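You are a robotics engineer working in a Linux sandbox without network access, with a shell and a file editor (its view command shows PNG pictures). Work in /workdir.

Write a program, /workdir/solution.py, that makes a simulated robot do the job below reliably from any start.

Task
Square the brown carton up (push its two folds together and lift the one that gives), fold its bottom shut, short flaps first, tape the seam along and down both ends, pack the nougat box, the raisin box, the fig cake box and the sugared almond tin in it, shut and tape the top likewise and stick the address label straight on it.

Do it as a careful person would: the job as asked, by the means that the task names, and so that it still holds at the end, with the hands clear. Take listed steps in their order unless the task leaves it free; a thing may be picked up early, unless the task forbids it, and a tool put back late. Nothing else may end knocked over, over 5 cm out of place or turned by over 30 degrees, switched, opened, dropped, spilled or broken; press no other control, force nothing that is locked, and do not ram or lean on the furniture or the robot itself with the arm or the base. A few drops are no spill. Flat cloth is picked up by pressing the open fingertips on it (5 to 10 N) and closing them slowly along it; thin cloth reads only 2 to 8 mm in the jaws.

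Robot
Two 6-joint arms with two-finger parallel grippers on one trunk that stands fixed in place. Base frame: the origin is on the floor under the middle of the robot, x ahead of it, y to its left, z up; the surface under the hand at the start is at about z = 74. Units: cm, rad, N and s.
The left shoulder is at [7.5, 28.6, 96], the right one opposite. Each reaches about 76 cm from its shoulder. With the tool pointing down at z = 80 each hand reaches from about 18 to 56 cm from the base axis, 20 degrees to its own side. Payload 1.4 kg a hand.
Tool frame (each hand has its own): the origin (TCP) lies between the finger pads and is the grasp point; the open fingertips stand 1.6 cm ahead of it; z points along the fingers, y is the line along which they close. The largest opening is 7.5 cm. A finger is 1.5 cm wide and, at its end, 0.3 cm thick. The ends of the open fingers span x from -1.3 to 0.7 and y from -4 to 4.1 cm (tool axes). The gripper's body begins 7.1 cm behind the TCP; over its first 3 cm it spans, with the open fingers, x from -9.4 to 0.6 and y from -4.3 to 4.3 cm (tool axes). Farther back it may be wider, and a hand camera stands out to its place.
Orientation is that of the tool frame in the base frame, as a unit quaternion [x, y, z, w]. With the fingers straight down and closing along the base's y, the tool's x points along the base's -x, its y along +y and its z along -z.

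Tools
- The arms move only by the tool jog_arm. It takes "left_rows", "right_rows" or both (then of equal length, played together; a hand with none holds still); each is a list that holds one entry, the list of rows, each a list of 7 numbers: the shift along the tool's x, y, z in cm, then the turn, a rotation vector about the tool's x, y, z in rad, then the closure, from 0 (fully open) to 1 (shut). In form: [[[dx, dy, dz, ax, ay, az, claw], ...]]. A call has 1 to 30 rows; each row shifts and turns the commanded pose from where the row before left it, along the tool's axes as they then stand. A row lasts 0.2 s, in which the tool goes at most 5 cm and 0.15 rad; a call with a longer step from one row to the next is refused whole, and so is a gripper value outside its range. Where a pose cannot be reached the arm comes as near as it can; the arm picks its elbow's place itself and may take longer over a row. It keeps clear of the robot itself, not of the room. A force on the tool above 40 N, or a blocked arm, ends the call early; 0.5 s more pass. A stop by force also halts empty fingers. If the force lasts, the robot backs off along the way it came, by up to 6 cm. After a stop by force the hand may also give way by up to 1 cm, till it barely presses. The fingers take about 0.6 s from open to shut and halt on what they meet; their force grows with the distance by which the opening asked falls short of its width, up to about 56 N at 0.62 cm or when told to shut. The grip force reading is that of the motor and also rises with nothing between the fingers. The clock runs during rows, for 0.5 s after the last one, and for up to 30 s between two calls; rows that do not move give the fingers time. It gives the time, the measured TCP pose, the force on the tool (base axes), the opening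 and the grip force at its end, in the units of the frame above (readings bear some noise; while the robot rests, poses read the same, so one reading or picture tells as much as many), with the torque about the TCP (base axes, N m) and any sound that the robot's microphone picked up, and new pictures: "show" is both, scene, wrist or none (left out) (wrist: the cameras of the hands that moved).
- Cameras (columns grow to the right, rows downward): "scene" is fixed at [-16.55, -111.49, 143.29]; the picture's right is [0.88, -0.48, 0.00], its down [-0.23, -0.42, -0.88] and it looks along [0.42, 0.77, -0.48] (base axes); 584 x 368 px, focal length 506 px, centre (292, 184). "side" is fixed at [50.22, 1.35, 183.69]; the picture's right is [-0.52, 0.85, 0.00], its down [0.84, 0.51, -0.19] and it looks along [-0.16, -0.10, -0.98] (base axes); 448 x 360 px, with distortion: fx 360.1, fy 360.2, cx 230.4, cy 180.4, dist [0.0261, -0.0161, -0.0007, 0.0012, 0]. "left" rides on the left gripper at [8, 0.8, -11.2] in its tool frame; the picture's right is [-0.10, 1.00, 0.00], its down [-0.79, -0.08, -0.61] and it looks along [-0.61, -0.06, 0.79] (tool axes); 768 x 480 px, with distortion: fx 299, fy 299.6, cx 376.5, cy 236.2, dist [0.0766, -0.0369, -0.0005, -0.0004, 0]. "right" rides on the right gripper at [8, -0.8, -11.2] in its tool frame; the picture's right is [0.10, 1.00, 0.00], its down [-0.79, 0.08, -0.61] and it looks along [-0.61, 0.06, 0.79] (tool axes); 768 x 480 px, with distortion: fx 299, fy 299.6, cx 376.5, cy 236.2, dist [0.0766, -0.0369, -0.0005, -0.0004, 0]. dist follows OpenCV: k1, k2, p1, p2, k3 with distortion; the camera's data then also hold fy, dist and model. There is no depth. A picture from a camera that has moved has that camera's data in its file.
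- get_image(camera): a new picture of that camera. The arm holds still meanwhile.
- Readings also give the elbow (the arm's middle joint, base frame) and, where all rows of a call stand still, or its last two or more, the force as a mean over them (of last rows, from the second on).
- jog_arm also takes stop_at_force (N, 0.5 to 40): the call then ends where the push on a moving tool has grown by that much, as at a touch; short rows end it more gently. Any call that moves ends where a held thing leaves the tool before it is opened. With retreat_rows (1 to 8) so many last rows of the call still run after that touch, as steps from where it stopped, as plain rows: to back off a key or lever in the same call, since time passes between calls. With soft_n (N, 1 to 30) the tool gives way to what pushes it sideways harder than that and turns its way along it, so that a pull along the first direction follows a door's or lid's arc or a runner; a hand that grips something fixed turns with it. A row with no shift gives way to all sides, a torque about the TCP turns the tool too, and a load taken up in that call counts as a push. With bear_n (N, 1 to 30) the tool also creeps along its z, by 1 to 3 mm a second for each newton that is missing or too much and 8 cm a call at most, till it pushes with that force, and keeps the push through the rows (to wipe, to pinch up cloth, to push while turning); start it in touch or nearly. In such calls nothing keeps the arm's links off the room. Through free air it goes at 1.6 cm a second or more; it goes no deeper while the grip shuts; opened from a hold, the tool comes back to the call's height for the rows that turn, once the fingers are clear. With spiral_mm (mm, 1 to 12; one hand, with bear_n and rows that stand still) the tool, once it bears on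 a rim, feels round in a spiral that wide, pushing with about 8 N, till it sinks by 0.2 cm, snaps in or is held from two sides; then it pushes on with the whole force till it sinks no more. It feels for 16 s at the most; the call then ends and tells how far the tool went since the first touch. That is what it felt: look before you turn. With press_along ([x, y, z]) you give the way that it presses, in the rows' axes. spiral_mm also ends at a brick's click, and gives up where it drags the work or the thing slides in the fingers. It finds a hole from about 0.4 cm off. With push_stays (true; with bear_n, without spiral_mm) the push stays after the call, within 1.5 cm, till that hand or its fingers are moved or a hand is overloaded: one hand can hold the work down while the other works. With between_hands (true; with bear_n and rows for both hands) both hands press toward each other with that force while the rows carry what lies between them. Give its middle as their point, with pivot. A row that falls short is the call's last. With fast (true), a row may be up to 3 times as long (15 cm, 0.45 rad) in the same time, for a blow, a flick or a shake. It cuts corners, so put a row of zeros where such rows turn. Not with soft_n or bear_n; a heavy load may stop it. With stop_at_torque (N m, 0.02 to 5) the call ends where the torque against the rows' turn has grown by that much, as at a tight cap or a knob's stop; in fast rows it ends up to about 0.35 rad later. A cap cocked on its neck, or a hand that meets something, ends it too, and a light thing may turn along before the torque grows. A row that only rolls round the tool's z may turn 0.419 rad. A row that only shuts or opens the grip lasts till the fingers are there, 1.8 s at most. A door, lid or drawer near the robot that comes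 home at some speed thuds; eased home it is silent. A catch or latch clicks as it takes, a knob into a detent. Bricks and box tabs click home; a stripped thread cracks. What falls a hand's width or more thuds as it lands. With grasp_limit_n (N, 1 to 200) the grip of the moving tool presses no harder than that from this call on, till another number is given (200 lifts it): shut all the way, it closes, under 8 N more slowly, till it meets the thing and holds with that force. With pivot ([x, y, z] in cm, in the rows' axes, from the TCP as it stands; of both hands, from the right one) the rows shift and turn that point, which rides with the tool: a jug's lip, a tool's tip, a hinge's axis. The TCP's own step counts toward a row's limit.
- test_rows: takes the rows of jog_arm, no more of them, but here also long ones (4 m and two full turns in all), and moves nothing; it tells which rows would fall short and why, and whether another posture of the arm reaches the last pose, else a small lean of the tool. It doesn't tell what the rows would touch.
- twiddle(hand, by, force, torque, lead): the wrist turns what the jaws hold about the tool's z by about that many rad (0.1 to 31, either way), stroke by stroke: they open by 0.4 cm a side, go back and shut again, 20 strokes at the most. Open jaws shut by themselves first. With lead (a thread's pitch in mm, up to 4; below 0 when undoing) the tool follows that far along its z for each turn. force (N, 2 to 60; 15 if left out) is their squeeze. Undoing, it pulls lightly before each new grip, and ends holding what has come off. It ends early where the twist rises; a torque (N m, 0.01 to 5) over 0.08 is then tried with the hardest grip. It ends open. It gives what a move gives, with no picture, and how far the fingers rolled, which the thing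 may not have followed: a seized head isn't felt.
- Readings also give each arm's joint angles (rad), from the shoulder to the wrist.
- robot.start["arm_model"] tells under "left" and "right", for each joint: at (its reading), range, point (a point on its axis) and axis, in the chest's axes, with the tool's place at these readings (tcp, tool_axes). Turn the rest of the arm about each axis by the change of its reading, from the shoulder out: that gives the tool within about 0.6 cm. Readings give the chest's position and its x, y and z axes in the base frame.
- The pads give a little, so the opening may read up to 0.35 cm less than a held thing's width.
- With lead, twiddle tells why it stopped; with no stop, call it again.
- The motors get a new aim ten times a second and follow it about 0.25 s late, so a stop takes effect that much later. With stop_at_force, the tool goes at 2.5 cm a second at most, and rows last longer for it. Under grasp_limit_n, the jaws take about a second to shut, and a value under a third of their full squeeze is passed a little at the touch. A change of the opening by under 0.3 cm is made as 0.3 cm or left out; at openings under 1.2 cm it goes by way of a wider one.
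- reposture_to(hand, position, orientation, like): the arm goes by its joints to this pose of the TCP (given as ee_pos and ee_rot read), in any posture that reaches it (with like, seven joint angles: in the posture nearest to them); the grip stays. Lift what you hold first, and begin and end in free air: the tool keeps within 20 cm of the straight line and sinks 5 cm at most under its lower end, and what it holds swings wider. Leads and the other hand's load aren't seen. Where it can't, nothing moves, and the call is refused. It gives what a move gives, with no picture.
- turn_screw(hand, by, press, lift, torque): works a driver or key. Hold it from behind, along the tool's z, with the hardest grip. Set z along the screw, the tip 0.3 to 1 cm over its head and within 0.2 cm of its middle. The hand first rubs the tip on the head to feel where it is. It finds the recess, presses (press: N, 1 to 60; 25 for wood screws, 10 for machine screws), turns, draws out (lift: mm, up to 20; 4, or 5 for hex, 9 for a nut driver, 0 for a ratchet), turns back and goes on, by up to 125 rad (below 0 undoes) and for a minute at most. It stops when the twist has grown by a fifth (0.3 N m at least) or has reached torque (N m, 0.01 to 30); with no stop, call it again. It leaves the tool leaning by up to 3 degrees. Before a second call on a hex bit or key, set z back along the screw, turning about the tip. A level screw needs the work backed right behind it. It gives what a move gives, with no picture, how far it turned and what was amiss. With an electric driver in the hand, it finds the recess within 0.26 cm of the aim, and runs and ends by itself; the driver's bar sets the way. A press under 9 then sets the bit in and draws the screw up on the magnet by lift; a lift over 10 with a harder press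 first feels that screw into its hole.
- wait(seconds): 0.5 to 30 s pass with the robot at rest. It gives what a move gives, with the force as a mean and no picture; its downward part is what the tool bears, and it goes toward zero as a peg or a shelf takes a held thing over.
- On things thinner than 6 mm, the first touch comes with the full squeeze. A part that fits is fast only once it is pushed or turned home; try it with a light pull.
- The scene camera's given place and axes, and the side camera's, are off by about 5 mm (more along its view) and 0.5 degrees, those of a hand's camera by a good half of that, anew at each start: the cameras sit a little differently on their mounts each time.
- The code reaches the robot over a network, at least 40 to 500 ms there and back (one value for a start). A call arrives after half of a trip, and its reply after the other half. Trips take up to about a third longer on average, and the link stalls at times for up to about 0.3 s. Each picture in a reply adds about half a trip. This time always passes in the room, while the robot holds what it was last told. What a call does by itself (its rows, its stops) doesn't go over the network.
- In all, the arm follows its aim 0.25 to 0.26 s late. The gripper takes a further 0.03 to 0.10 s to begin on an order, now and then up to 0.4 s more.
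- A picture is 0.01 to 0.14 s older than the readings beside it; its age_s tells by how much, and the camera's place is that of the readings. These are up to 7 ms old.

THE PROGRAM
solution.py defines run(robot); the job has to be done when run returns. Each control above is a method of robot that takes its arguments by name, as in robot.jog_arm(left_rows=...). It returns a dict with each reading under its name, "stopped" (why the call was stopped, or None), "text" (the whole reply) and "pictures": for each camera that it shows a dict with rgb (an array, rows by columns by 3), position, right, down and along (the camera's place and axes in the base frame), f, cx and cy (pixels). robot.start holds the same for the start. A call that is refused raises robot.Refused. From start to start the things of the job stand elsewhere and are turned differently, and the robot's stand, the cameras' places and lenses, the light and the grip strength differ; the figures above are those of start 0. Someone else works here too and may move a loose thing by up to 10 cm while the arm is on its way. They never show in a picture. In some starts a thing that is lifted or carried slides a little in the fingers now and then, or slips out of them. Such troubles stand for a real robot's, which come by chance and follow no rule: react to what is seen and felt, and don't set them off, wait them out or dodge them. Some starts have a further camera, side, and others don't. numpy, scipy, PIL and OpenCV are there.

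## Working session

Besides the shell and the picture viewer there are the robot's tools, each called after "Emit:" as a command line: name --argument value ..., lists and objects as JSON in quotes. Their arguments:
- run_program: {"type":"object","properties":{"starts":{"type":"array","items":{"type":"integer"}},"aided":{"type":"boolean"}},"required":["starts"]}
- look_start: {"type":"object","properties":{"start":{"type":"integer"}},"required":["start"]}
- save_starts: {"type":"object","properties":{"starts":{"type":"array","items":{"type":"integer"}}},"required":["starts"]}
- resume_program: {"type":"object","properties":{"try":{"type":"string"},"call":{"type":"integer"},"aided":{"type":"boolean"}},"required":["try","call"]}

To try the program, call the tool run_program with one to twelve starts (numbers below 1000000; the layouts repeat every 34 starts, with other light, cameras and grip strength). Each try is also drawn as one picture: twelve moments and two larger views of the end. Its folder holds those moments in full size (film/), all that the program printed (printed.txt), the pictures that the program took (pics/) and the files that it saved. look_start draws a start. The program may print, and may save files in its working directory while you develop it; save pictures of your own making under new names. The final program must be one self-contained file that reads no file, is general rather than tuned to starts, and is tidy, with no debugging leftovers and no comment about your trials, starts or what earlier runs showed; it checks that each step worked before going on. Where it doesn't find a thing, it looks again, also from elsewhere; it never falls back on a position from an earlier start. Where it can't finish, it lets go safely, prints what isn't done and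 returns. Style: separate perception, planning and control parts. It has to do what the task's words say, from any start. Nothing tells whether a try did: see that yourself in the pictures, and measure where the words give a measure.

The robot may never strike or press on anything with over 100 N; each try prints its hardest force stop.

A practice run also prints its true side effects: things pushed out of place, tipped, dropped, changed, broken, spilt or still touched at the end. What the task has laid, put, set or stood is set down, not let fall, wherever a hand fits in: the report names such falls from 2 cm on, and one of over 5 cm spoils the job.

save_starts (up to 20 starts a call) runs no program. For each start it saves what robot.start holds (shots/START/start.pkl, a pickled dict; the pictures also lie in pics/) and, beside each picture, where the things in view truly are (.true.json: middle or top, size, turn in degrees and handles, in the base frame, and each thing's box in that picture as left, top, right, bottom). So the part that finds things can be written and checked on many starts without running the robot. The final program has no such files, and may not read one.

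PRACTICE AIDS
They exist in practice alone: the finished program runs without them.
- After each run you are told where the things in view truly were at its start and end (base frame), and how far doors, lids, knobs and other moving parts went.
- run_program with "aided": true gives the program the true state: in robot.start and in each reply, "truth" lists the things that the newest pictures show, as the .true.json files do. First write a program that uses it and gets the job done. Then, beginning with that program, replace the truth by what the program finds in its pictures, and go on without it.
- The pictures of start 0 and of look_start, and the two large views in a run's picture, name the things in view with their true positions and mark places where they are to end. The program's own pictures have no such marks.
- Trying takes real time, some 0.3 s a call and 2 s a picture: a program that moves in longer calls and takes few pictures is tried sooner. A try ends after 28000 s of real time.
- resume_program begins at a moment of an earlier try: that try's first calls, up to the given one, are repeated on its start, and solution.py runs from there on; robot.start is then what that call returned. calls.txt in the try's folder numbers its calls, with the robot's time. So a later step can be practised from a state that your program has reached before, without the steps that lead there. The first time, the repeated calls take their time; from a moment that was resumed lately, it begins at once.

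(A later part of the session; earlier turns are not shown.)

```bash
cd /workdir && ls && wc -l src/*.py
```

```text
__pycache__
dev
pics
runs
shots
solution.py
src
src_ctx21
src_ctx22
src_ctx23
start0
tools
view
   158 src/a_geometry.py
   105 src/b_arms.py
   103 src/c_shapes.py
   254 src/d_vision.py
   308 src/e_world.py
   143 src/f_room.py
   765 src/g_plans.py
   283 src/h_rig.py
    65 src/i_eyes.py
   660 src/j_skills.py
    61 src/k_job.py
  2905 total
```

```bash
cd /workdir && cat src/j_skills.py
```

```text
# ======================================================================================================================
# Control: the steps of the job
# ======================================================================================================================
class Skill:
    """Steps that share the rig, the eyes and the schedule."""
    ATTEMPTS = 6

    def __init__(self, rig, eyes):
        self.rig, self.eyes, self.world = rig, eyes, rig.world
        self.schedule, self.guesses, self.attempt = None, [], 0

    @property
    def flaps(self):
        return self.world.rest('carton')[1:]

    def insist(self, step, *arguments):
        """Takes a step; after trouble, frees the hands, looks again and takes it anew."""
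        for self.attempt in range(self.ATTEMPTS):
            self.guesses = [self.world.guess('carton')]
            try:
                return step(*arguments)
            except Trouble:
                if self.attempt == self.ATTEMPTS - 1:
                    raise
            lost = self.back_off()
            self.eyes.seek('carton', self.guesses)
            for name in lost:
                self.recover(name)

    def recover(self, name):
        self.eyes.seek(name)

    def foresee(self, place=None, spread=0.8, flaps=(), **shape):
        """The carton is about to come to that place, with those flaps bent; after trouble it may or may not have."""
        self.world.expect('carton', place, spread, **shape)
        self.world.bent(dict(flaps))
        self.guesses.append(self.world.guess('carton'))

    def back_off(self):
        """Frees the hands from whatever they touch; what they carry stays in them. Gives the things that they have lost."""
        rig, world, lost = self.rig, self.world, []
        for hand, arm in rig.arms.items():
            arm.point = TIP
            with contextlib.suppress(Trouble):
                if not self.eyes.resting(hand):
                    rig.lift(0.5, hand)
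                    rig.move(**{hand: ()}, rest=4)
                for name, (_, grip) in [item for item in world.held.items() if item[1][0] == hand and arm.gap < 1]:
                    fallen = rig.at(hand) @ grip.inv()
                    world.expect(name, on_table(*fallen.p[:2], fallen.yaw), 2.5, rest=())
                    arm.carry()
                    lost.append(name)
                if arm.weight:
                    rig.move(**{hand: rig.at(hand).shifted(Z * np.clip(TABLE + 30 - rig.at(hand).p[2], 0, 7))}, speed=6)
                elif not self.eyes.resting(hand):
                    if arm.aim.claw == 1 and arm.gap > 0.12:
                        rig.move(**{hand: max(1 - (arm.gap + 2) / FULL_GAP, 0)}, rest=3)
                    rig.move(**{hand: [rig.at(hand).ahead(-4), rig.at(hand).ahead(-6).shifted(Z * 2)]}, speed=6)
        return lost

    def fitted(self, plan):
        """The plan, suited to where its thing now is."""
        plan = copy.copy(plan)
        plan.follow(self.world)
        tune(self.world, [plan])
        return plan

    def approach(self, plan, stance, claw):
        """Brings the hands to stance(), which hangs on the plan; looks from there, and corrects both."""
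        confirmed = False
        for _ in range(3):
            goals, believed = stance(), self.world.place(plan.thing)
            self.eyes.rest(*(hand for hand in HANDS if hand not in goals))
            order = sorted(goals, key=lambda hand: -self.rig.apart(hand, goals[hand]))
            if len(order) == 2 and self.rig.apart(order[0], goals[order[0]]) < 2:
                self.eyes.rest(order[1])
            for hand in order:
                self.rig.travel(hand, goals[hand], 1 if self.rig.arms[hand].weight else claw[hand] if isinstance(claw, dict) else claw)
            if not self.eyes.see(plan.thing, *goals) and not confirmed:
                self.eyes.seek(plan.thing)
                confirmed = norm(self.world.place(plan.thing).p - believed.p) < 1.5
            kept = (believed.gap(self.world.place(plan.thing)) < vec(2.5, 0.4)).all()
            check(kept or plan.thing == 'carton', f'the {plan.thing} has been moved')
            plan.follow(self.world)
            if all(norm(self.rig.goal(hand).p - pose.p) < 2 for hand, pose in stance().items()):
                return self.rig.reach(**stance())
        raise Trouble(f'the {plan.thing} does not keep its place')

    def pinch(self, force, *hands):
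        self.rig.grip(force, *hands)
        check(all(0.1 < self.rig.gap(hand) < 1.0 for hand in hands), 'a flap is not between the fingers')

    def draw(self, move, width):
        """Pinches a thing and draws it over the table to the move's place."""
        rig, hand = self.rig, move.hand
        self.approach(move, lambda: {hand: (move.start @ move.grip).ahead(-5)}, 1 - move.OPENING / FULL_GAP)
        rig.reach(**{hand: move.start @ move.grip})
        rig.grip(30, hand)
        check(abs(rig.gap(hand) / width - 1) < 0.7, f'the {move.thing} is not between the fingers')
        self.world.expect(move.thing, move.place, 1.0)
        self.guesses.append(self.world.guess('carton'))
        rig.reach(**{hand: move.way() + [move.place @ move.grip]}, speed=7)
        rig.move(**{hand: 1 - (width + 2.6) / FULL_GAP}, rest=3)
        rig.move(**{hand: (move.place @ move.grip).ahead(-5)})

    def bring(self, plan, hinge):
        """Draws the open carton to the plan's place, unless it stands well for it."""
        if not suits(self.world, plan):
            self.draw(best_of(self.world, Bringing.options(self.world, plan.place, hinge)), 0.5)


class Erecting(Skill):
    """From the flat carton to one that stands with its bottom up, and from there, once that is taped, to one with its top up."""
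    ATTEMPTS, hover = 8, 0.52

    def slide(self):
        rig, world = self.rig, self.world
        for _ in range(7):
            if suits(world, self.schedule.square, (1.8, 0.06)):
                return
            stroke = Sliding(self.schedule.square.place, start=world.place('carton')).stroke(world)
            check(stroke, 'the flat carton cannot be slid')
            self.approach(stroke, lambda: stroke.pressing(0, 4), 1)
            hands, end = list(stroke.points), stroke.shares[-1]
            rig.reach(**stroke.pressing(0, 2))
            rig.move(**stroke.pressing(0, 0.7, stroke.PRESS), speed=3)
            self.foresee(stroke.pose(end), 1.5)
            rig.move(**{hand: [stroke.pressing(share, 0.7, stroke.PRESS)[hand] for share in stroke.shares] for hand in hands}, speed=6)
            rig.track(**stroke.pressing(end, 0.7, stroke.PRESS), tries=2)
            rig.lift(5, *hands)
            check(self.eyes.see('carton', *hands), 'the flat carton is not to be seen')

    def square(self):
        plan = self.fitted(self.schedule.square)
        if plan.opened <= plan.AJAR:
            if plan.opened < 7:
                self.world.expect('carton', rest=())
                self.slide()
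            plan = self.fitted(plan)
            self.crack(plan)
        if abs(plan.opened - 90) > 8:
            self.raise_wall(plan)
        check(abs(self.world.rest('carton')[0]) < 12, 'the carton does not stay square')

    def pin_rim(self, plan):
        """Runs the left finger against the upper flap's edge and presses on the rim before it; gives that pose.
        Its height, against that at which it presses on the table, tells what it has met."""
        rig, ahead = self.rig, plan.fold.R[:, 0]

        def press(pose):
            rig.move(left=[pose, Push(pose, ahead - Z * 6.5, plan.RIM_TIP)], speed=2, rest=2)
            return (rig.at('left') @ plan.RIM_TIP)[2]

        table = press(plan.rim(-9.6, -0.1))
        rig.move(left=[plan.rim(-9.6, 0), plan.rim(-9.3, 1.3)])
        rig.skim('left', ahead, 2.8, self.hover)
        pinned = rig.goal('left').shifted(ahead * 0.6 - Z * 0.65)
        height = press(pinned) - table
        self.hover = np.clip(self.hover + 0.1 * (height <= 0.1) - 0.1 * (height >= 0.5), 0.3, 0.8)
        check(0.1 < height < 0.5, 'the finger has missed the rim')
        return pinned.shifted(Z * 0.4)

    def crack(self, plan):
        """Pins the lower side by the rim of a flap, feels for the right fold, pushes it in and raises it part way."""
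        rig, ahead = self.rig, lambda distance: plan.fold.R[:, 0] * distance
        self.approach(plan, lambda: dict(left=plan.rim(-9.6, 2.5), right=plan.crack(0, 0, (-17.2, 2.5))), 0)
        rig.move(left=plan.rim(-9.6, 1.0), right=plan.crack(0, 0, (-16.7, 1.3)))
        pinned = self.pin_rim(plan)
        met = rig.skim('right', plan.fold.R[:, 1], 3.6, 0.3)
        check(met, 'the fold was not felt')
        flat, force = (plan.fold.inv() @ met @ plan.LOWER_TIP)[1:] - (0, 0.1), 1.15 + 0.08 * self.attempt
        rig.move(right=plan.crack(0, force, flat), speed=2.5)
        rig.move(right=[plan.crack(angle, force, flat) for angle in (5, 15, 25, 35, 45, 56)], speed=4, rest=10)
        rig.move(right=[plan.crack(44, 0, flat), plan.crack(30, 0, flat - (0.5, 0)), plan.crack(25, 0, flat - (3, 0))], speed=6)
        rig.move(left=[pinned.shifted(Z * 0.6), pinned.shifted(ahead(-2.8) + Z), pinned.shifted(ahead(-5.5) + Z * 2)], speed=6)
        self.foresee(rest=[70])
        self.world.belief.loosen('carton', (0, 0, 0, 8))

    def raise_wall(self, plan):
        """Pins the lower side, and bends the walls well past square till they stay square."""
        rig, world = self.rig, self.world
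        self.approach(plan, lambda: dict(left=plan.pin(-9, 1.8), right=plan.under(plan.opened)), 1)
        check(plan.opened > plan.AJAR, 'the flat carton has not opened')
        pinned, first = plan.pin(-5.7, 0.6), min(plan.opened, 87) - 9
        rig.reach(left=plan.pin(-6.1, 1.5), speed=4)
        rig.move(left=[pinned, Push(pinned, Z * -9, plan.LEFT_TIP)], speed=3, rest=2)
        rig.move(right=[plan.lift(angle) for angle in (first, 13, 25, 45, 65, 87) if angle >= first], speed=7)
        self.guesses = [(plan.place, 1.0, lying_carton, [shear]) for shear in (80, 60, 40, 20, 5)]
        for attempt in range(4):
            rig.move(right=[plan.lift(angle) for angle in np.linspace(87, 138, 4)], rest=10)
            rig.move(right=[plan.lift(angle, 0) for angle in (125, 105, 87, 68)], rest=2)
            if attempt:
                check(self.eyes.see('carton', *HANDS, guesses=self.guesses), 'the carton is not to be seen')
                if not 6 < world.rest('carton')[0] < 25:
                    break
        rig.move(left=[pinned.shifted(Z * 0.6), pinned.ahead(-3).shifted(Z * 0.6), pinned.ahead(-7).shifted(Z)], speed=5)

    def upend(self):
        self.roll_up(self.schedule.upend, BOTTOM_UP)

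    def right(self):
        self.roll_up(self.schedule.right, TOP_UP)

    def roll_up(self, plan, hinge):
        """Rolls the lying carton onto its far end by its side flaps, taking a new grip half way."""
        rig, world = self.rig, self.world
        if len(world.rest('carton')) == 5:
            return
        if self.fitted(plan).lack > max(plan.lack + 1, 4.5):
            self.draw(best_of(world, self.fitted(plan).bringings(world.place('carton'), plan.start)), 0.5)
        plan = self.fitted(plan)
        self.approach(plan, lambda: plan.rolled(0, False, 0, 3.6), 0.55)
        rig.reach(**plan.rolled(0, False), speed=5)
        self.pinch(10, *HANDS)
        self.foresee(plan.end @ Pose(X * -4) @ plan.mouth.inv() @ world.place('carton'))
        self.foresee(plan.place, 1.2, shape=partial(standing_carton, hinge), rest=np.zeros(5))
        rig.both([plan.rolled(turn, False, 0.8) for turn in range(10, 50, 10)] + [plan.rolled(50, False, 0.3)])
        for hand in HANDS:
            rig.move(**{hand: 0.6}, rest=2)
            rig.reach(**{hand: plan.rolled(50, True, 0.3)[hand]}, speed=8)
            self.pinch(10, hand)
        rig.both([plan.rolled(turn, True, 1.0) for turn in range(60, 91, 10)] + [plan.rolled(90, True)], rest=2)
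        rig.move(0.6, 0.6, rest=3)
        rig.both([plan.rolled(90, True, 0, 5)], speed=6)
        check(self.eyes.see('carton', *HANDS), 'the carton does not stand')

    def topple(self):
        """Lifts the upturned carton by its near end, so that it swings round, and lays it on its far wall."""
        rig, world, force = self.rig, self.world, 6.0
        if world.shapes['carton'] is toppled_carton:
            return
        plan = self.fitted(self.schedule.topple)
        self.approach(plan, lambda: plan.taking(0.8, 0, 5), 0)
        rig.reach(**plan.taking(1.0))
        rig.move(**plan.taking(), speed=4)
        rig.move(**plan.taking(0, force), speed=3)
        self.foresee(plan.place, 1.5, shape=toppled_carton, rest=())
        rig.both([plan.lifting(share, force) for share in np.linspace(0.1, 1, 10)], speed=6, rest=6)
        rig.both([plan.lowering(share, 0, force) for share in np.linspace(0, 1, 6)], speed=3)
        rig.move(**plan.lowering(1, 0.6), speed=3)
        rig.both([plan.lowering(1, 1.2, 0, 2), plan.lowering(1, 1, 0, 6)])
        check(self.eyes.see('carton', *HANDS), 'the carton does not lie on its end wall')


class Closing(Skill):
    """Shuts the upper flaps, short ones first."""

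    def crease(self, hinge, flap):
        """Bends a short flap in a pinch, so that its crease is no longer stiff."""
        rig = self.rig
        self.bring(self.schedule.tuck[hinge], hinge)
        plan = self.fitted(self.schedule.tuck[hinge])
        self.approach(plan, lambda: dict(left=plan.short_pinch(flap, 0, 5.8)), 0.4)
        if self.flaps[flap] > 18:
            return
        rig.reach(left=plan.short_pinch(flap, 0), speed=8)
        self.pinch(45, 'left')
        self.foresee(flaps={flap: 28})
        rig.move(left=[plan.short_pinch(flap, angle) for angle in (13, 25, 40, 52)], rest=12)
        rig.move(left=plan.short_pinch(flap, 28))
        rig.move(left=0.6, rest=2)
        rig.move(left=[plan.short_pinch(flap, 28, 3), plan.short_pinch(flap, 20, 7)])

    def fold(self, plan, pair, force, angles, rests, place):
        """Pushes two facing flaps in at once, which spring back to about the rests (flap: angle); held between the hands
        at the third angle, the carton is drawn to the place."""
        rig = self.rig
        self.approach(plan, lambda: pair(22, 0, 4.5, 1), 0.3)
        rig.move(**pair(22), speed=4)
        self.foresee(place, flaps=rests)
        for i, angle in enumerate(angles):
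            plan.place = place if i > 2 else plan.place
            error = rig.track(**pair(angle, force), within=0.7)
            check(error < 2.5 and all(norm(arm.force) < 21 for arm in rig.arms.values()), 'the flaps do not give')
        rig.wait(2.5)
        rig.relax(*HANDS)
        rest = min(rests.values())
        rig.both([pair(rest + 20), pair(rest, 0, 0, 1.5), pair(rest - 25, 0, 1, 2.2), pair(15, 0, 3.5, 2)])
        seen = self.eyes.see('carton', *HANDS)
        check(seen and all(self.flaps[flap] > 0.7 * rest for flap in rests), 'the flaps have not stayed down')

    def restore(self, hinge, *stations):
< truncated lines 285-359 >
...2)).all()
        if self.flaps[3] > plan.BENT and near and (self.attempt != 1 or suits(self.world, plan)):
            return
        self.restore(hinge, self.schedule.tuck, self.schedule.seal)
        plan.follow(self.world)
        self.take_long(plan, 3, self.schedule.seal[hinge].place)
        self.bend_long(plan, 3, 25, 50, 70)
        self.leave_long(plan, 3)

    def fold_longs(self, hinge):
        self.turn_and_bend(hinge)
        station = self.schedule.seal[hinge]
        plan = self.fitted(station)
        self.fold(plan, plan.longs, 6.5, (45, 62, 74, 75, 84), {1: 51, 3: 51}, station.place)
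        check(self.attempt > 1 or suits(self.world, station), 'the carton has left its place')


class Handling(Skill):
    """Takes things up, and sets them down."""

    def take(self, plan, force, width, weight, balls):
        rig, hand = self.rig, plan.hand
        self.world.expect(plan.thing)
        self.approach(plan, lambda: {hand: plan.hover}, 0)
        rig.reach(**{hand: plan.pose.shifted(Z * 2).ahead(-0.7)})
        rig.move(**{hand: plan.pose}, speed=4)
        check(rig.arms[hand].error[2] > -1.0, f'the fingers do not get down beside the {plan.thing}')
        rig.settle(hand)
        rig.grip(force, hand)
        check(abs(rig.gap(hand) - width) < 0.7, f'the {plan.thing} is not between the fingers')
        rig.arms[hand].carry(weight, plan.grip.inv() @ (Z * 2.5), balls)
        self.world.take(plan.thing, hand, plan.grip)
        rig.move(**{hand: plan.pose.shifted(Z * 8)})

    def lower(self, hand, way):
        """Lowers what the hand carries along the way, and stops holding its weight."""
        rig = self.rig
        for pose in way[:-1]:
            rig.move(**{hand: pose}, speed=7)
            check(norm(rig.arms[hand].error) < 2.0, 'something is in the way')
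            check(rig.gap(hand) > 1, 'the jaws are empty')
            rig.settle(hand, within=0.3, tries=1)
        rig.move(**{hand: way[-1]}, speed=3)
        rig.arms[hand].carry()
        rig.move(**{hand: ()})

    def set_down(self, plan):
        rig, hand = self.rig, plan.hand
        pose = plan.place @ self.world.place(plan.thing).inv()
        rig.travel(hand, pose.shifted(Z * 7))
        self.lower(hand, [pose.shifted(Z * z) for z in (2, 0.1)])
        self.world.expect(plan.thing, plan.place, rest=())
        rig.move(**{hand: 0}, rest=3)
        rig.move(**{hand: [pose.shifted(Z * 2).ahead(-0.7), pose.shifted(Z * 3).ahead(-4)]})


class Filling(Handling):
    """Moves the goods out of the way, and later into the carton."""

    def take_goods(self, plan):
        ware = self.world.shapes[plan.thing]
        self.take(plan, 18 if plan.thing == TIN else 14, ware.size[1], 1.2, goods_load(ware, plan.grip))

    def shows_inside(self, name):
        plan = copy.copy(self.schedule.pack)
        plan.follow(self.world)
        self.rig.travel('left', plan.above(name), 0, [name])
        return (self.world.colour([self.rig.view('left')], GOODS[name].paint, plan.floor()) or 0) > 0.015

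    def recover(self, name):
        """Finds a thing that has left the jaws. It is packed if it shows in the carton, or was over it and shows nowhere else."""
        world = self.world
        if world.shapes['carton'] is lying_carton:
            return self.eyes.seek(name)
        if not self.shows_inside(name):
            with contextlib.suppress(Trouble):
                self.eyes.seek(name)
            if footprint(world.place('carton')).distance(world.place(name).p + Z) > 0:
                return
        world.remove(name)

    def any_grip(self, name):
        grips = [goods_grip(self.world.shapes[name], cos_sin(tilt)[1] + along, tilt) for along in (0, -1.5, 1.5)[:1 if name == TIN else 3]
                 for tilt in (0, 15, -15, 30, 45, 60)]
        return best_of(self.world, Fetching.options(self.world, name, grips))

    def park(self, name, for_long=True):
        world = self.world
        if name not in world.held:
            if for_long and not self.schedule.in_the_way(world, name):
                return
            self.take_goods(self.any_grip(name))
        self.set_down(self.schedule.parking(world, name, for_long))

    def clear(self):
        """Parks the goods that are in the way, those first that are easiest to take."""
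        waiting = set(GOODS)
        while names := [name for name in sorted(waiting) if self.schedule.in_the_way(self.world, name)]:
            name = min(names, key=lambda name: self.any_grip(name).lack)
            self.insist(self.park, name)
            waiting.remove(name)

    def pack(self, name):
        rig, world, plan = self.rig, self.world, copy.copy(self.schedule.pack)
        if name not in world.shapes:
            return
        if world.swing(name) > plan.SWING:
            self.park(name, for_long=False)
        if name not in world.held:
            self.bring(plan, TOP_UP)
            if self.schedule.packing_grip(world, name).lack > 2.5:
                self.park(name, for_long=False)
            self.take_goods(self.schedule.packing_grip(world, name))
        plan.follow(world)
        world.expect('carton', spread=0.4)
        self.approach(plan, lambda: dict(left=plan.above(name)), 1)
        check(world.swing(name) <= plan.SWING, f'the {name} has swung round in the jaws')
        way = [foot @ plan.grip(name) for foot in plan.way(name)]
        self.lower('left', way[1:])
        world.expect(name, plan.way(name)[-1], rest=())
        rig.move(left=1 - (world.shapes[name].size[1] + 0.9) / FULL_GAP, rest=3)
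        rig.move(left=way[-2::-1])
        self.recover(name)
        check(name not in world.shapes, f'the {name} is not in the carton')


class Taping(Handling):
    """Rolls the tape up the far wall, along the seam and down the near wall, while the left hand holds the carton."""
    origin = None

    @property
    def parted(self):
        return self.rig.heard.rfind('snap') > self.rig.heard.rfind('rip')

    def roll(self, plan, *way, tries=1):
        """Leads the roller along the way; gives what it lacks of the end, in the carton's axes."""
        arm = self.rig.arms['right']
        arm.point = plan.grip.inv().p
        if way[1:]:
            self.rig.move(right=[plan.roller(*at) for at in way[:-1]], speed=4)
        self.rig.track(tries, 0.4, 4, right=plan.roller(*way[-1]))
        error, arm.point = arm.error, TIP
        return error @ plan.place.R

    def roll_on_wall(self, plan, *way):
        """The same against an end wall, which may give way: the plan moves along with it, by the distance given back."""
        lack = self.roll(plan, *way)[0]
        self.rig.arms['right'].aim.trim -= 0.8 * lack * plan.place.R[:, 0]
        plan.place = plan.place @ Pose(X * -lack)
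        return -lack

    def watch(self, plan, *hands):
        """Looks where the shut carton has got to."""
        self.foresee(plan.place, rest=(self.world.rest('carton')[0], 90, 88, 90, 88))
        if self.eyes.see('carton', *hands):
            plan.follow(self.world)

    def take_gun(self, plan):
        """Takes the gun up, drawing it nearer first if it lies too far off for the grip."""
        place = self.world.place('gun')
        fetch, self.origin = best_of(self.world, plan.gun_fetches(place), 1.5), self.origin or place
        if norm(fetch.place.p - place.p) > 1:
            self.draw(best_of(self.world, Drawing.options(fetch.place, place)), HANDLE_WIDTH)
        self.take(fetch, 200, HANDLE_WIDTH, 4.0, plan.gun_load())

    def tape(self, hinge):
        rig, world, plan = self.rig, self.world, self.fitted(self.schedule.seal[hinge])
        if 'gun' not in world.held:
            self.take_gun(plan)
        world.expect('carton', spread=0.4)
        self.approach(plan, lambda: dict(left=plan.weigh(7), right=plan.roller(plan.END + 1.8, 3, 36)), 0.2)
        for z, force in ((3.6, 1), (2, 7), (0.2, plan.WEIGHT)):
            error = rig.track(2, left=plan.weigh(z, force))
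        check(error < 1.5, 'the long flaps do not lie flat')
        felt = copy.copy(plan)
        self.lay_far_leg(felt)
        self.lay_far_half(plan, felt)
        self.lay_near_half(felt)
        self.push_on(felt, plan.pushed.place)
        self.lay_near_leg(felt)
        world.expect('carton', spread=1.0)
        views = self.eyes.see('carton', 'left')
        check(views and min(self.flaps[1::2]) > 75, 'the tape does not hold the flaps')

    def lay_leg(self, plan, side, stops, forces):
        """Rolls along the far (1) or near (-1) wall by the stops (z, slope), ever harder till the tape is heard running."""
        wall, off = side * plan.END, side * (plan.END + 1.0)
        for force in forces:
            self.roll(plan, (off, *stops[0]), tries=3)
            self.rig.heard, yielded = '', 0.0
            for stop in (stops[0], *stops):
                yielded += self.roll_on_wall(plan, (wall, *stop, -side * force * (1 if abs(yielded) < 3 else 0.6)))
            if 'rip' in self.rig.heard:
                return
            self.roll(plan, (off + side * 0.5, *stops[-1]))
        raise Trouble('the tape does not take on an end wall')

    def lay_far_leg(self, plan):
        end, r = plan.END, plan.ROLLER
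        self.roll(plan, (end + 1.8, 1, 28), (end + 1.8, 1 - plan.leg, 18))
        self.lay_leg(plan, 1, [(-plan.leg, 10), (-0.6 * plan.leg, 13), (-1.2, 20)], (4, 6, 8))
        self.roll(plan, (end + 0.3, 0.3, 28), tries=2)
        self.watch(plan, *HANDS)
        self.roll(plan, (end - 0.2 * r, r, 32), (end - r - 1.4, r + 0.5, 33, -2), tries=2)

    def lay_seam(self, plan, *stops):
        for x, slope, press in stops:
            lack = self.roll(plan, (x, plan.ROLLER, slope, -2, press))
            if lack[0] < -1.2:
                self.rig.relax('right')
                self.roll(plan, (x - lack[0], plan.ROLLER + 0.9, slope, -2), (x, plan.ROLLER + 0.9, slope, -2), tries=2)
                lack = self.roll(plan, (x, plan.ROLLER, slope, -2, press))
            check(abs(lack[1]) < 2.2 and lack[2] < 1.8, 'the roller has left the seam')
        check('rip' in self.rig.heard and 'snap' not in self.rig.heard, 'the tape does not run')
        self.rig.heard = ''

    def lay_far_half(self, held, plan):
        """Rolls up to the left hand, which then lets go and looks where the carton is."""
        edge, stop = plan.END - plan.ROLLER, (plan.place.inv() @ held.place).p[0] + held.HALFWAY
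        self.rig.heard = ''
        self.lay_seam(plan, (edge - 1.8, 30, 4), ((edge + stop) / 2 - 0.5, 23, 6), (stop, 17, 6))
        self.rig.move(left=held.release())
        self.watch(plan, *HANDS)

    def lay_near_half(self, plan):
        end, r = plan.END, plan.ROLLER
        self.lay_seam(plan, (-2, 28, 6), (-6.7, 39, 6), (r + 0.8 - end, 42, 5))
        self.roll(plan, (r + 0.6 - end, r + 0.6, 42), tries=3)
        self.roll(plan, (-end - 0.5, r, 42), (-end - 0.6, -0.8, 43))
        self.roll(plan, (-end - 0.5, -1.6, 43), tries=3)

    def push_on(self, plan, goal):
        """Pushes the carton on with the roller, to where the gun has room at the near wall."""
        start, distance = plan.place, (plan.place.inv() @ goal.p)[0]
        for share in np.linspace(0, 1, 6):
            plan.place = start @ Pose(X * distance * share)
            self.roll(plan, (-plan.END, -1.7 - 0.5 * share, 44 + 11 * share, plan.drag))
        self.foresee(plan.place)

    def lay_near_leg(self, plan):
        """Rolls down the near wall while the left hand holds the carton, and tips the blade against it."""
        rig, end, leg = self.rig, plan.END, plan.leg
        rig.travel('left', plan.side_hold(4), 1)
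        rig.reach(left=plan.side_hold(2))
        rig.move(left=plan.side_hold(0.2, plan.WEIGHT), speed=4)
        self.watch(plan, 'left')
        check(not self.parted, 'the tape has parted')
        self.lay_leg(plan, -1, [(-2, 55), (-1 - leg / 2, 55), (-leg, 55)], (6, 8.5, 11))
        for slope in (44, 37, 30):
            if not self.parted:
                self.roll(plan, (-end, -leg, slope, 4))
        self.roll(plan, (-end - 3.8, -leg, 35), (-end - 3.8, 2, 35))
        self.world.expect('carton', plan.place)
        rig.move(left=[plan.side_hold(1), plan.side_hold(3).ahead(-10)])

    def put_back(self, hinge=TOP_UP):
        """Lays the gun down as near its first place as the grip allows and, after its last use, pushes it all the way there."""
        world, plan = self.world, copy.copy(self.schedule.seal[hinge])
        if 'gun' in world.held:
            plan.follow(world)
            self.set_down(best_of(world, plan.gun_fetches(self.origin), 1.0))
        if hinge == TOP_UP and (self.origin.gap(world.place('gun')) > vec(3.2, 0.3)).any():
            self.draw(best_of(world, Drawing.options(self.origin, world.place('gun'))), HANDLE_WIDTH)


class Sticking(Skill):
    """Takes the label off its feeder and sticks it on the lid."""
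    peeled = None

    def peel(self):
        rig, world = self.rig, self.world
        plan = self.peeled = best_of(world, (self.fitted(Peeling(roll=roll)) for roll in (90, -90)), 1.8)
        world.expect('feeder')
        self.approach(plan, lambda: dict(left=plan.pinch(5.5, 1)), 0.6)
        rig.reach(left=plan.pinch(2.6, 0.2), speed=5)
        rig.reach(left=plan.pinch(), speed=4)
        rig.grip(40, 'left')
        rig.move(left=plan.way(), speed=4)
        patch = np.array([(x, y, FEEDER_HEIGHT + 0.05) for x in np.arange(-1, 4.5) for y in np.arange(-2.5, 3)])
        check((world.colour(self.eyes.views('left'), 'white', plan.place @ patch) or 0) < 0.3, 'the label is still on the feeder')
        rig.arms['left'].carry(0.02, TIP, np.array([(0, 0, 4, 4.0), (0, 0, 8, 4.0)]))

    def stick(self):
        rig, world = self.rig, self.world
        plan = self.fitted(Labelling(yaw=self.peeled.yaw, roll=self.peeled.roll))
        world.expect('carton', spread=0.4)
        self.approach(plan, lambda: dict(left=plan.lay(-2.6, 9), right=plan.sweep(4, 4, 0, 9)), 1)
        rig.reach(left=[plan.lay(x, z) for x, z in ((-2.6, 6.2), (-3.5, 4), (-4.1, 2), (-4.3, 0.9))], speed=3)
        rig.reach(right=[plan.sweep(3.5, 2.5), plan.sweep(3.5, 0.8)])
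        rig.move(right=[plan.sweep(3.5, 0), plan.sweep(3.5, 0, 5)], speed=3, rest=2)
        rig.move(right=plan.sweep(1, 0, 5), speed=3)
        rig.arms['left'].carry()
        rig.move(left=(plan.lay(-4.3, 1.3), 0.85), rest=4)
        rig.move(left=[plan.lay(-7.4, 1.3), plan.lay(-9.9, 3.5)], speed=3)
        self.eyes.rest('left')
        rig.move(right=plan.sweep(-5, 0, 5), speed=3)
        rig.lift(6, 'right')
        spot = plan.place @ plan.SPOT
        world.put('label', partial(label_blocks, spot.p[2] - TABLE + 0.1), (*spot.p[:2], spot.yaw), (1.5, 1.0, 4.0))
        views = self.eyes.views(*HANDS)
        check(world.update(views, 'label') and world.update(views, 'carton'), 'the label is not on the lid')
        check(abs(wrap(world.place('label').yaw - world.place('carton').yaw)) < 8, 'the label is askew')
```

```bash
cd /workdir && cat src/k_job.py src/f_room.py
```

```text
# ======================================================================================================================
# The job
# ======================================================================================================================
class Job:
    def __init__(self, robot):
        self.world = World()
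        self.rig = Rig(robot, self.world)
        self.eyes = Eyes(self.rig, self.world)
        self.erecting, self.closing, self.filling, self.taping, self.sticking = self.skills = [
            skill(self.rig, self.eyes) for skill in (Erecting, Closing, Filling, Taping, Sticking)]

    def prepare(self):
        self.eyes.survey()
        schedule = Schedule(self.world)
        for skill in self.skills:
            skill.schedule = schedule

    def steps(self):
        """What is to be done, in words and as calls."""
        erecting, closing, filling, taping, sticking = self.skills
        step = lambda words, action, *arguments: (words, partial(action.__self__.insist, action, *arguments))
        shutting = lambda end, hinge: [
            step(f'crease one short {end} flap', closing.crease, hinge, 2),
            step(f'crease the other short {end} flap', closing.crease, hinge, 0),
            step(f'fold the short {end} flaps', closing.fold_shorts, hinge),
            step(f'bend one long {end} flap in', closing.tuck, hinge),
            step(f'bend the other long {end} flap in', closing.turn_and_bend, hinge),
            step(f'fold the long {end} flaps', closing.fold_longs, hinge),
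            step(f'tape the {end}', taping.tape, hinge),
            step('put the tape gun back', taping.put_back, hinge)]
        return [('find the things', self.prepare), ('clear the work area', filling.clear),
                step('square the carton up', erecting.square), step('stand it bottom up', erecting.upend),
                *shutting('bottom', BOTTOM_UP),
                step('lay it on its end', erecting.topple), step('stand it top up', erecting.right),
                *(step(f'pack the {name}', filling.pack, name) for name in Packing.SLOTS),
                *shutting('top', TOP_UP),
                step('take the label', sticking.peel), ('stick the label on', sticking.stick),
                ('clear the hands', partial(self.eyes.rest, *HANDS))]

    def let_go(self):
        """Sets down what the hands carry, and takes them out of the way."""
        self.taping.back_off()
        actions = [partial(self.filling.park, name) if name in GOODS else self.taping.put_back for name in self.world.held]
        for action in actions + [partial(self.eyes.rest, hand) for hand in HANDS]:
            with contextlib.suppress(Trouble):
                action()


def run(robot):
    job = Job(robot)
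    steps = job.steps()
    for done, (_, action) in enumerate(steps):
        try:
            action()
        except Trouble as trouble:
            job.let_go()
            print(f'Stopped: {trouble}. Not done: ' + '; '.join(words for words, _ in steps[done:-1]) + '.')
            return
    print('Done.')


# ======================================================================================================================
# Planning: room to move
# ======================================================================================================================
TRUNK = Block(Pose((-3, 0, 60)), (36, 82, 54))


def other(hand):
    return HANDS[hand == 'left']


def tip_at(point, R, own=TIP):
    """The tool pose with that orientation which has the fingertips, or another point of its own, at the point."""
    return Pose(np.asarray(point, float) - R @ own, R)


class Push(Pose):
    """A tool pose at which the tool is to exert a force (base axes) at a point of its own."""

    def __init__(self, pose, force=(0, 0, 0), own=TIP):
        super().__init__(pose.p, pose.R)
        self.force, self.own = np.array(force, float), np.array(own, float)


def strain(hand, pose):
    """How far the soft joints must be led past the pose for its push, short of where the arm would count as blocked."""
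    if not isinstance(pose, Push):
        return np.zeros(6)
    axes, origins, _ = joint_axes(hand, solve_arm(hand, pose)[0])
    levers = np.cross(axes, pose @ pose.own - origins)
    lead = levers @ pose.force / JOINT_STIFFNESS
    return lead * min(1.0, 8.6 / max(norm(lead @ levers), 1e-6))


def arms_apart(left, right):
    """The room that the robot's own guard sees between its arms, for pairs of postures."""
    own = np.array([(-0.4, 0, -1, 1.0), (-3.6, 0, -5.6, 2.6), (-3.5, 0, -10.5, 4.6)])
    (a, r), (b, _) = arm_balls('left', left, own), arm_balls('right', right, own)
    r = r + (0, 0, 0, 0.5, 0.7, 0.8, 0, 0, 0)
    return (norm(a[:, :, None] - b[:, None]) - r[:, None] - r).min((1, 2))


def distances(blocks, points):
    """From the points to each block, along a new last axis."""
    R, p, half = (np.array(column) for column in zip(*((b.pose.R, b.pose.p, b.half) for b in blocks)))
    drum = np.array([b.form is DRUM for b in blocks])
    local = (points @ np.hstack(R)).reshape(*points.shape[:-1], -1, 3) - np.einsum('ki,kij->kj', p, R)
    d = abs(local) - half
    d[..., drum, :2] = (norm(local[..., drum, :2]) - half[drum, 0])[..., None] * (1, 0) - (0, 99)
    return norm(np.maximum(d, 0)) + np.minimum(d.max(-1), 0)


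class Room:
    """The room of an arm, and of the balls that ride on its tool; postures are joint angles as they read."""

    def __init__(self, world, hand, own, blocks=(), balls=None):
        flaws = world.belief[hand]
        self.hand, self.own, self.blocks, self.others = hand, own, list(blocks), balls
        self.zeros, self.floor = flaws[:6], world.floor
        self.foot = Pose(ARM_BASE[hand] + flaws[8:], from_rotvec((*flaws[6:8], 0))) @ Pose(-ARM_BASE[hand])

    def posture(self, pose):
        """The posture for a tool pose, and its least margin to a joint's end or to full stretch once it pushes."""
        q, stretch = solve_arm(self.hand, self.foot.inv() @ pose)
        led = q - self.zeros + strain(self.hand, pose)
        return q - self.zeros, min((led - JOINT_LOW).min(), (JOINT_HIGH - led).min(), stretch)

    def balls(self, q):
        centres, radii = arm_balls(self.hand, q + self.zeros, self.own)
        return self.foot @ centres, radii

    def trunk_gaps(self, q):
        """For each posture: the room to the trunk and to the arm's own shoulder."""
        centres, radii = arm_balls(self.hand, q, hand_balls(0))
        trunk = TRUNK.distance(centres) - radii - 1.0
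        trunk[:, 0] -= 4.4
        return np.c_[trunk.min(1), (norm(centres - ARM_BASE[self.hand]) - radii - 8)[:, :-4].min(1)]

    def gaps(self, q):
        """For each posture: the room to the trunk, the shoulder, the table, each block and the other balls."""
        centres, radii = self.balls(q)
        d = [centres[..., 2:] - self.floor]
        if self.blocks:
            d.append(distances(self.blocks, centres))
        if self.others is not None:
            d.append((norm(centres[:, :, None] - self.others[0]) - self.others[1]).min(-1, keepdims=True) - 2.0)
        return np.c_[self.trunk_gaps(q), (np.concatenate(d, -1) - radii[:, None]).min(1)]

    def route(self, start, goal, spare):
        """Postures from start to goal that keep the spare room, save near ends that have less; None if none are found."""
        ends = np.array([start, goal])
        spare = np.r_[np.minimum(spare, (1.0, 1.0, 3.0)), np.full(self.gaps(ends).shape[1] - 3, spare)]
        slack = np.minimum(self.gaps(ends) - 0.3, spare)
        weight = vec(40, 40, 30, 22, 18, 12)
        length = lambda a, b: norm((a - b) * weight)

        def advance(a, b):
            q = np.linspace(a, b, int(length(a, b) / 1.2) + 2)
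            need = np.minimum(spare, (slack + 0.2 * length(q[:, None], ends)[..., None]).min(1))
            hit = np.flatnonzero((self.gaps(q) < need).any(1))
            return q[max(hit[0] - 2, 0)] if len(hit) else b

        if advance(start, goal) is goal:
            return [start, goal]
        random, trees = np.random.default_rng(1), [[[start]], [[goal]]]
        nearest = lambda tree, q: tree[length(np.array([branch[-1] for branch in tree]), q).argmin()]
        lifted = [solve_arm(self.hand, tool_pose(self.hand, q).shifted(Z * z))[0] for z in (4, 8, 13) for q in (goal, start)]
        for i in range(700):
            a, b = trees if i % 2 else trees[::-1]
            q = a[random.integers(len(a))][-1] + random.normal(size=6) / weight * random.choice([2, 5, 12])
            q = np.clip(lifted[i] if i < len(lifted) else q, JOINT_LOW + vec(1, 1, 5, 1, 1, 1) * 0.1, JOINT_HIGH - 0.1)
            branch = nearest(a, q)
            q = advance(branch[-1], q)
            if length(q, branch[-1]) > 1:
                a.append(branch + [q])
                branch = nearest(b, q)
                met = advance(branch[-1], q)
                if met is q:
                    path = a[-1] + branch[::-1]
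                    return shortened(path if i % 2 else path[::-1], lambda p, q: advance(p, q) is q, random)
                if length(met, branch[-1]) > 2:
                    b.append(branch + [met])
        return None

    def paced(self, path):
        """Tool readings, a row apart, along a path of postures; slower at its ends and where there is little room."""
        q = np.concatenate([np.linspace(a, b, 24, endpoint=False) for a, b in zip(path, path[1:])] + [path[-1:]])
        poses = [tool_pose(self.hand, angles) for angles in q]
        steps = np.c_[[a.gap(b) for a, b in zip(poses, poses[1:])], abs(np.diff(q, axis=0)).max(1)] / (4, 0.135, 0.16)
        cost = np.r_[0, np.cumsum(steps.max(1) / np.clip(self.gaps(q[1:])[:, 2:].min(1) / 6, 0.35, 1) + 1e-9)]
        marks = np.cumsum(np.r_[0.5, np.ones(max(math.ceil(cost[-1]) - 1, 0)), 0.5])
        at = marks / marks[-1] * cost[-1]
        return [tool_pose(self.hand, angles) for angles in np.array([np.interp(at, cost, joint) for joint in q.T]).T]


def shortened(path, free, random):
    for _ in range(50):
        i, j = np.sort(random.uniform(0, len(path) - 1, 2))
        a, b = (path[int(t)] + (path[int(t) + 1] - path[int(t)]) * (t % 1) for t in (i, j))
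        if int(j) > int(i) and free(a, b):
            path = path[:int(i) + 1] + [a, b] + path[int(j) + 1:]
    return path
```

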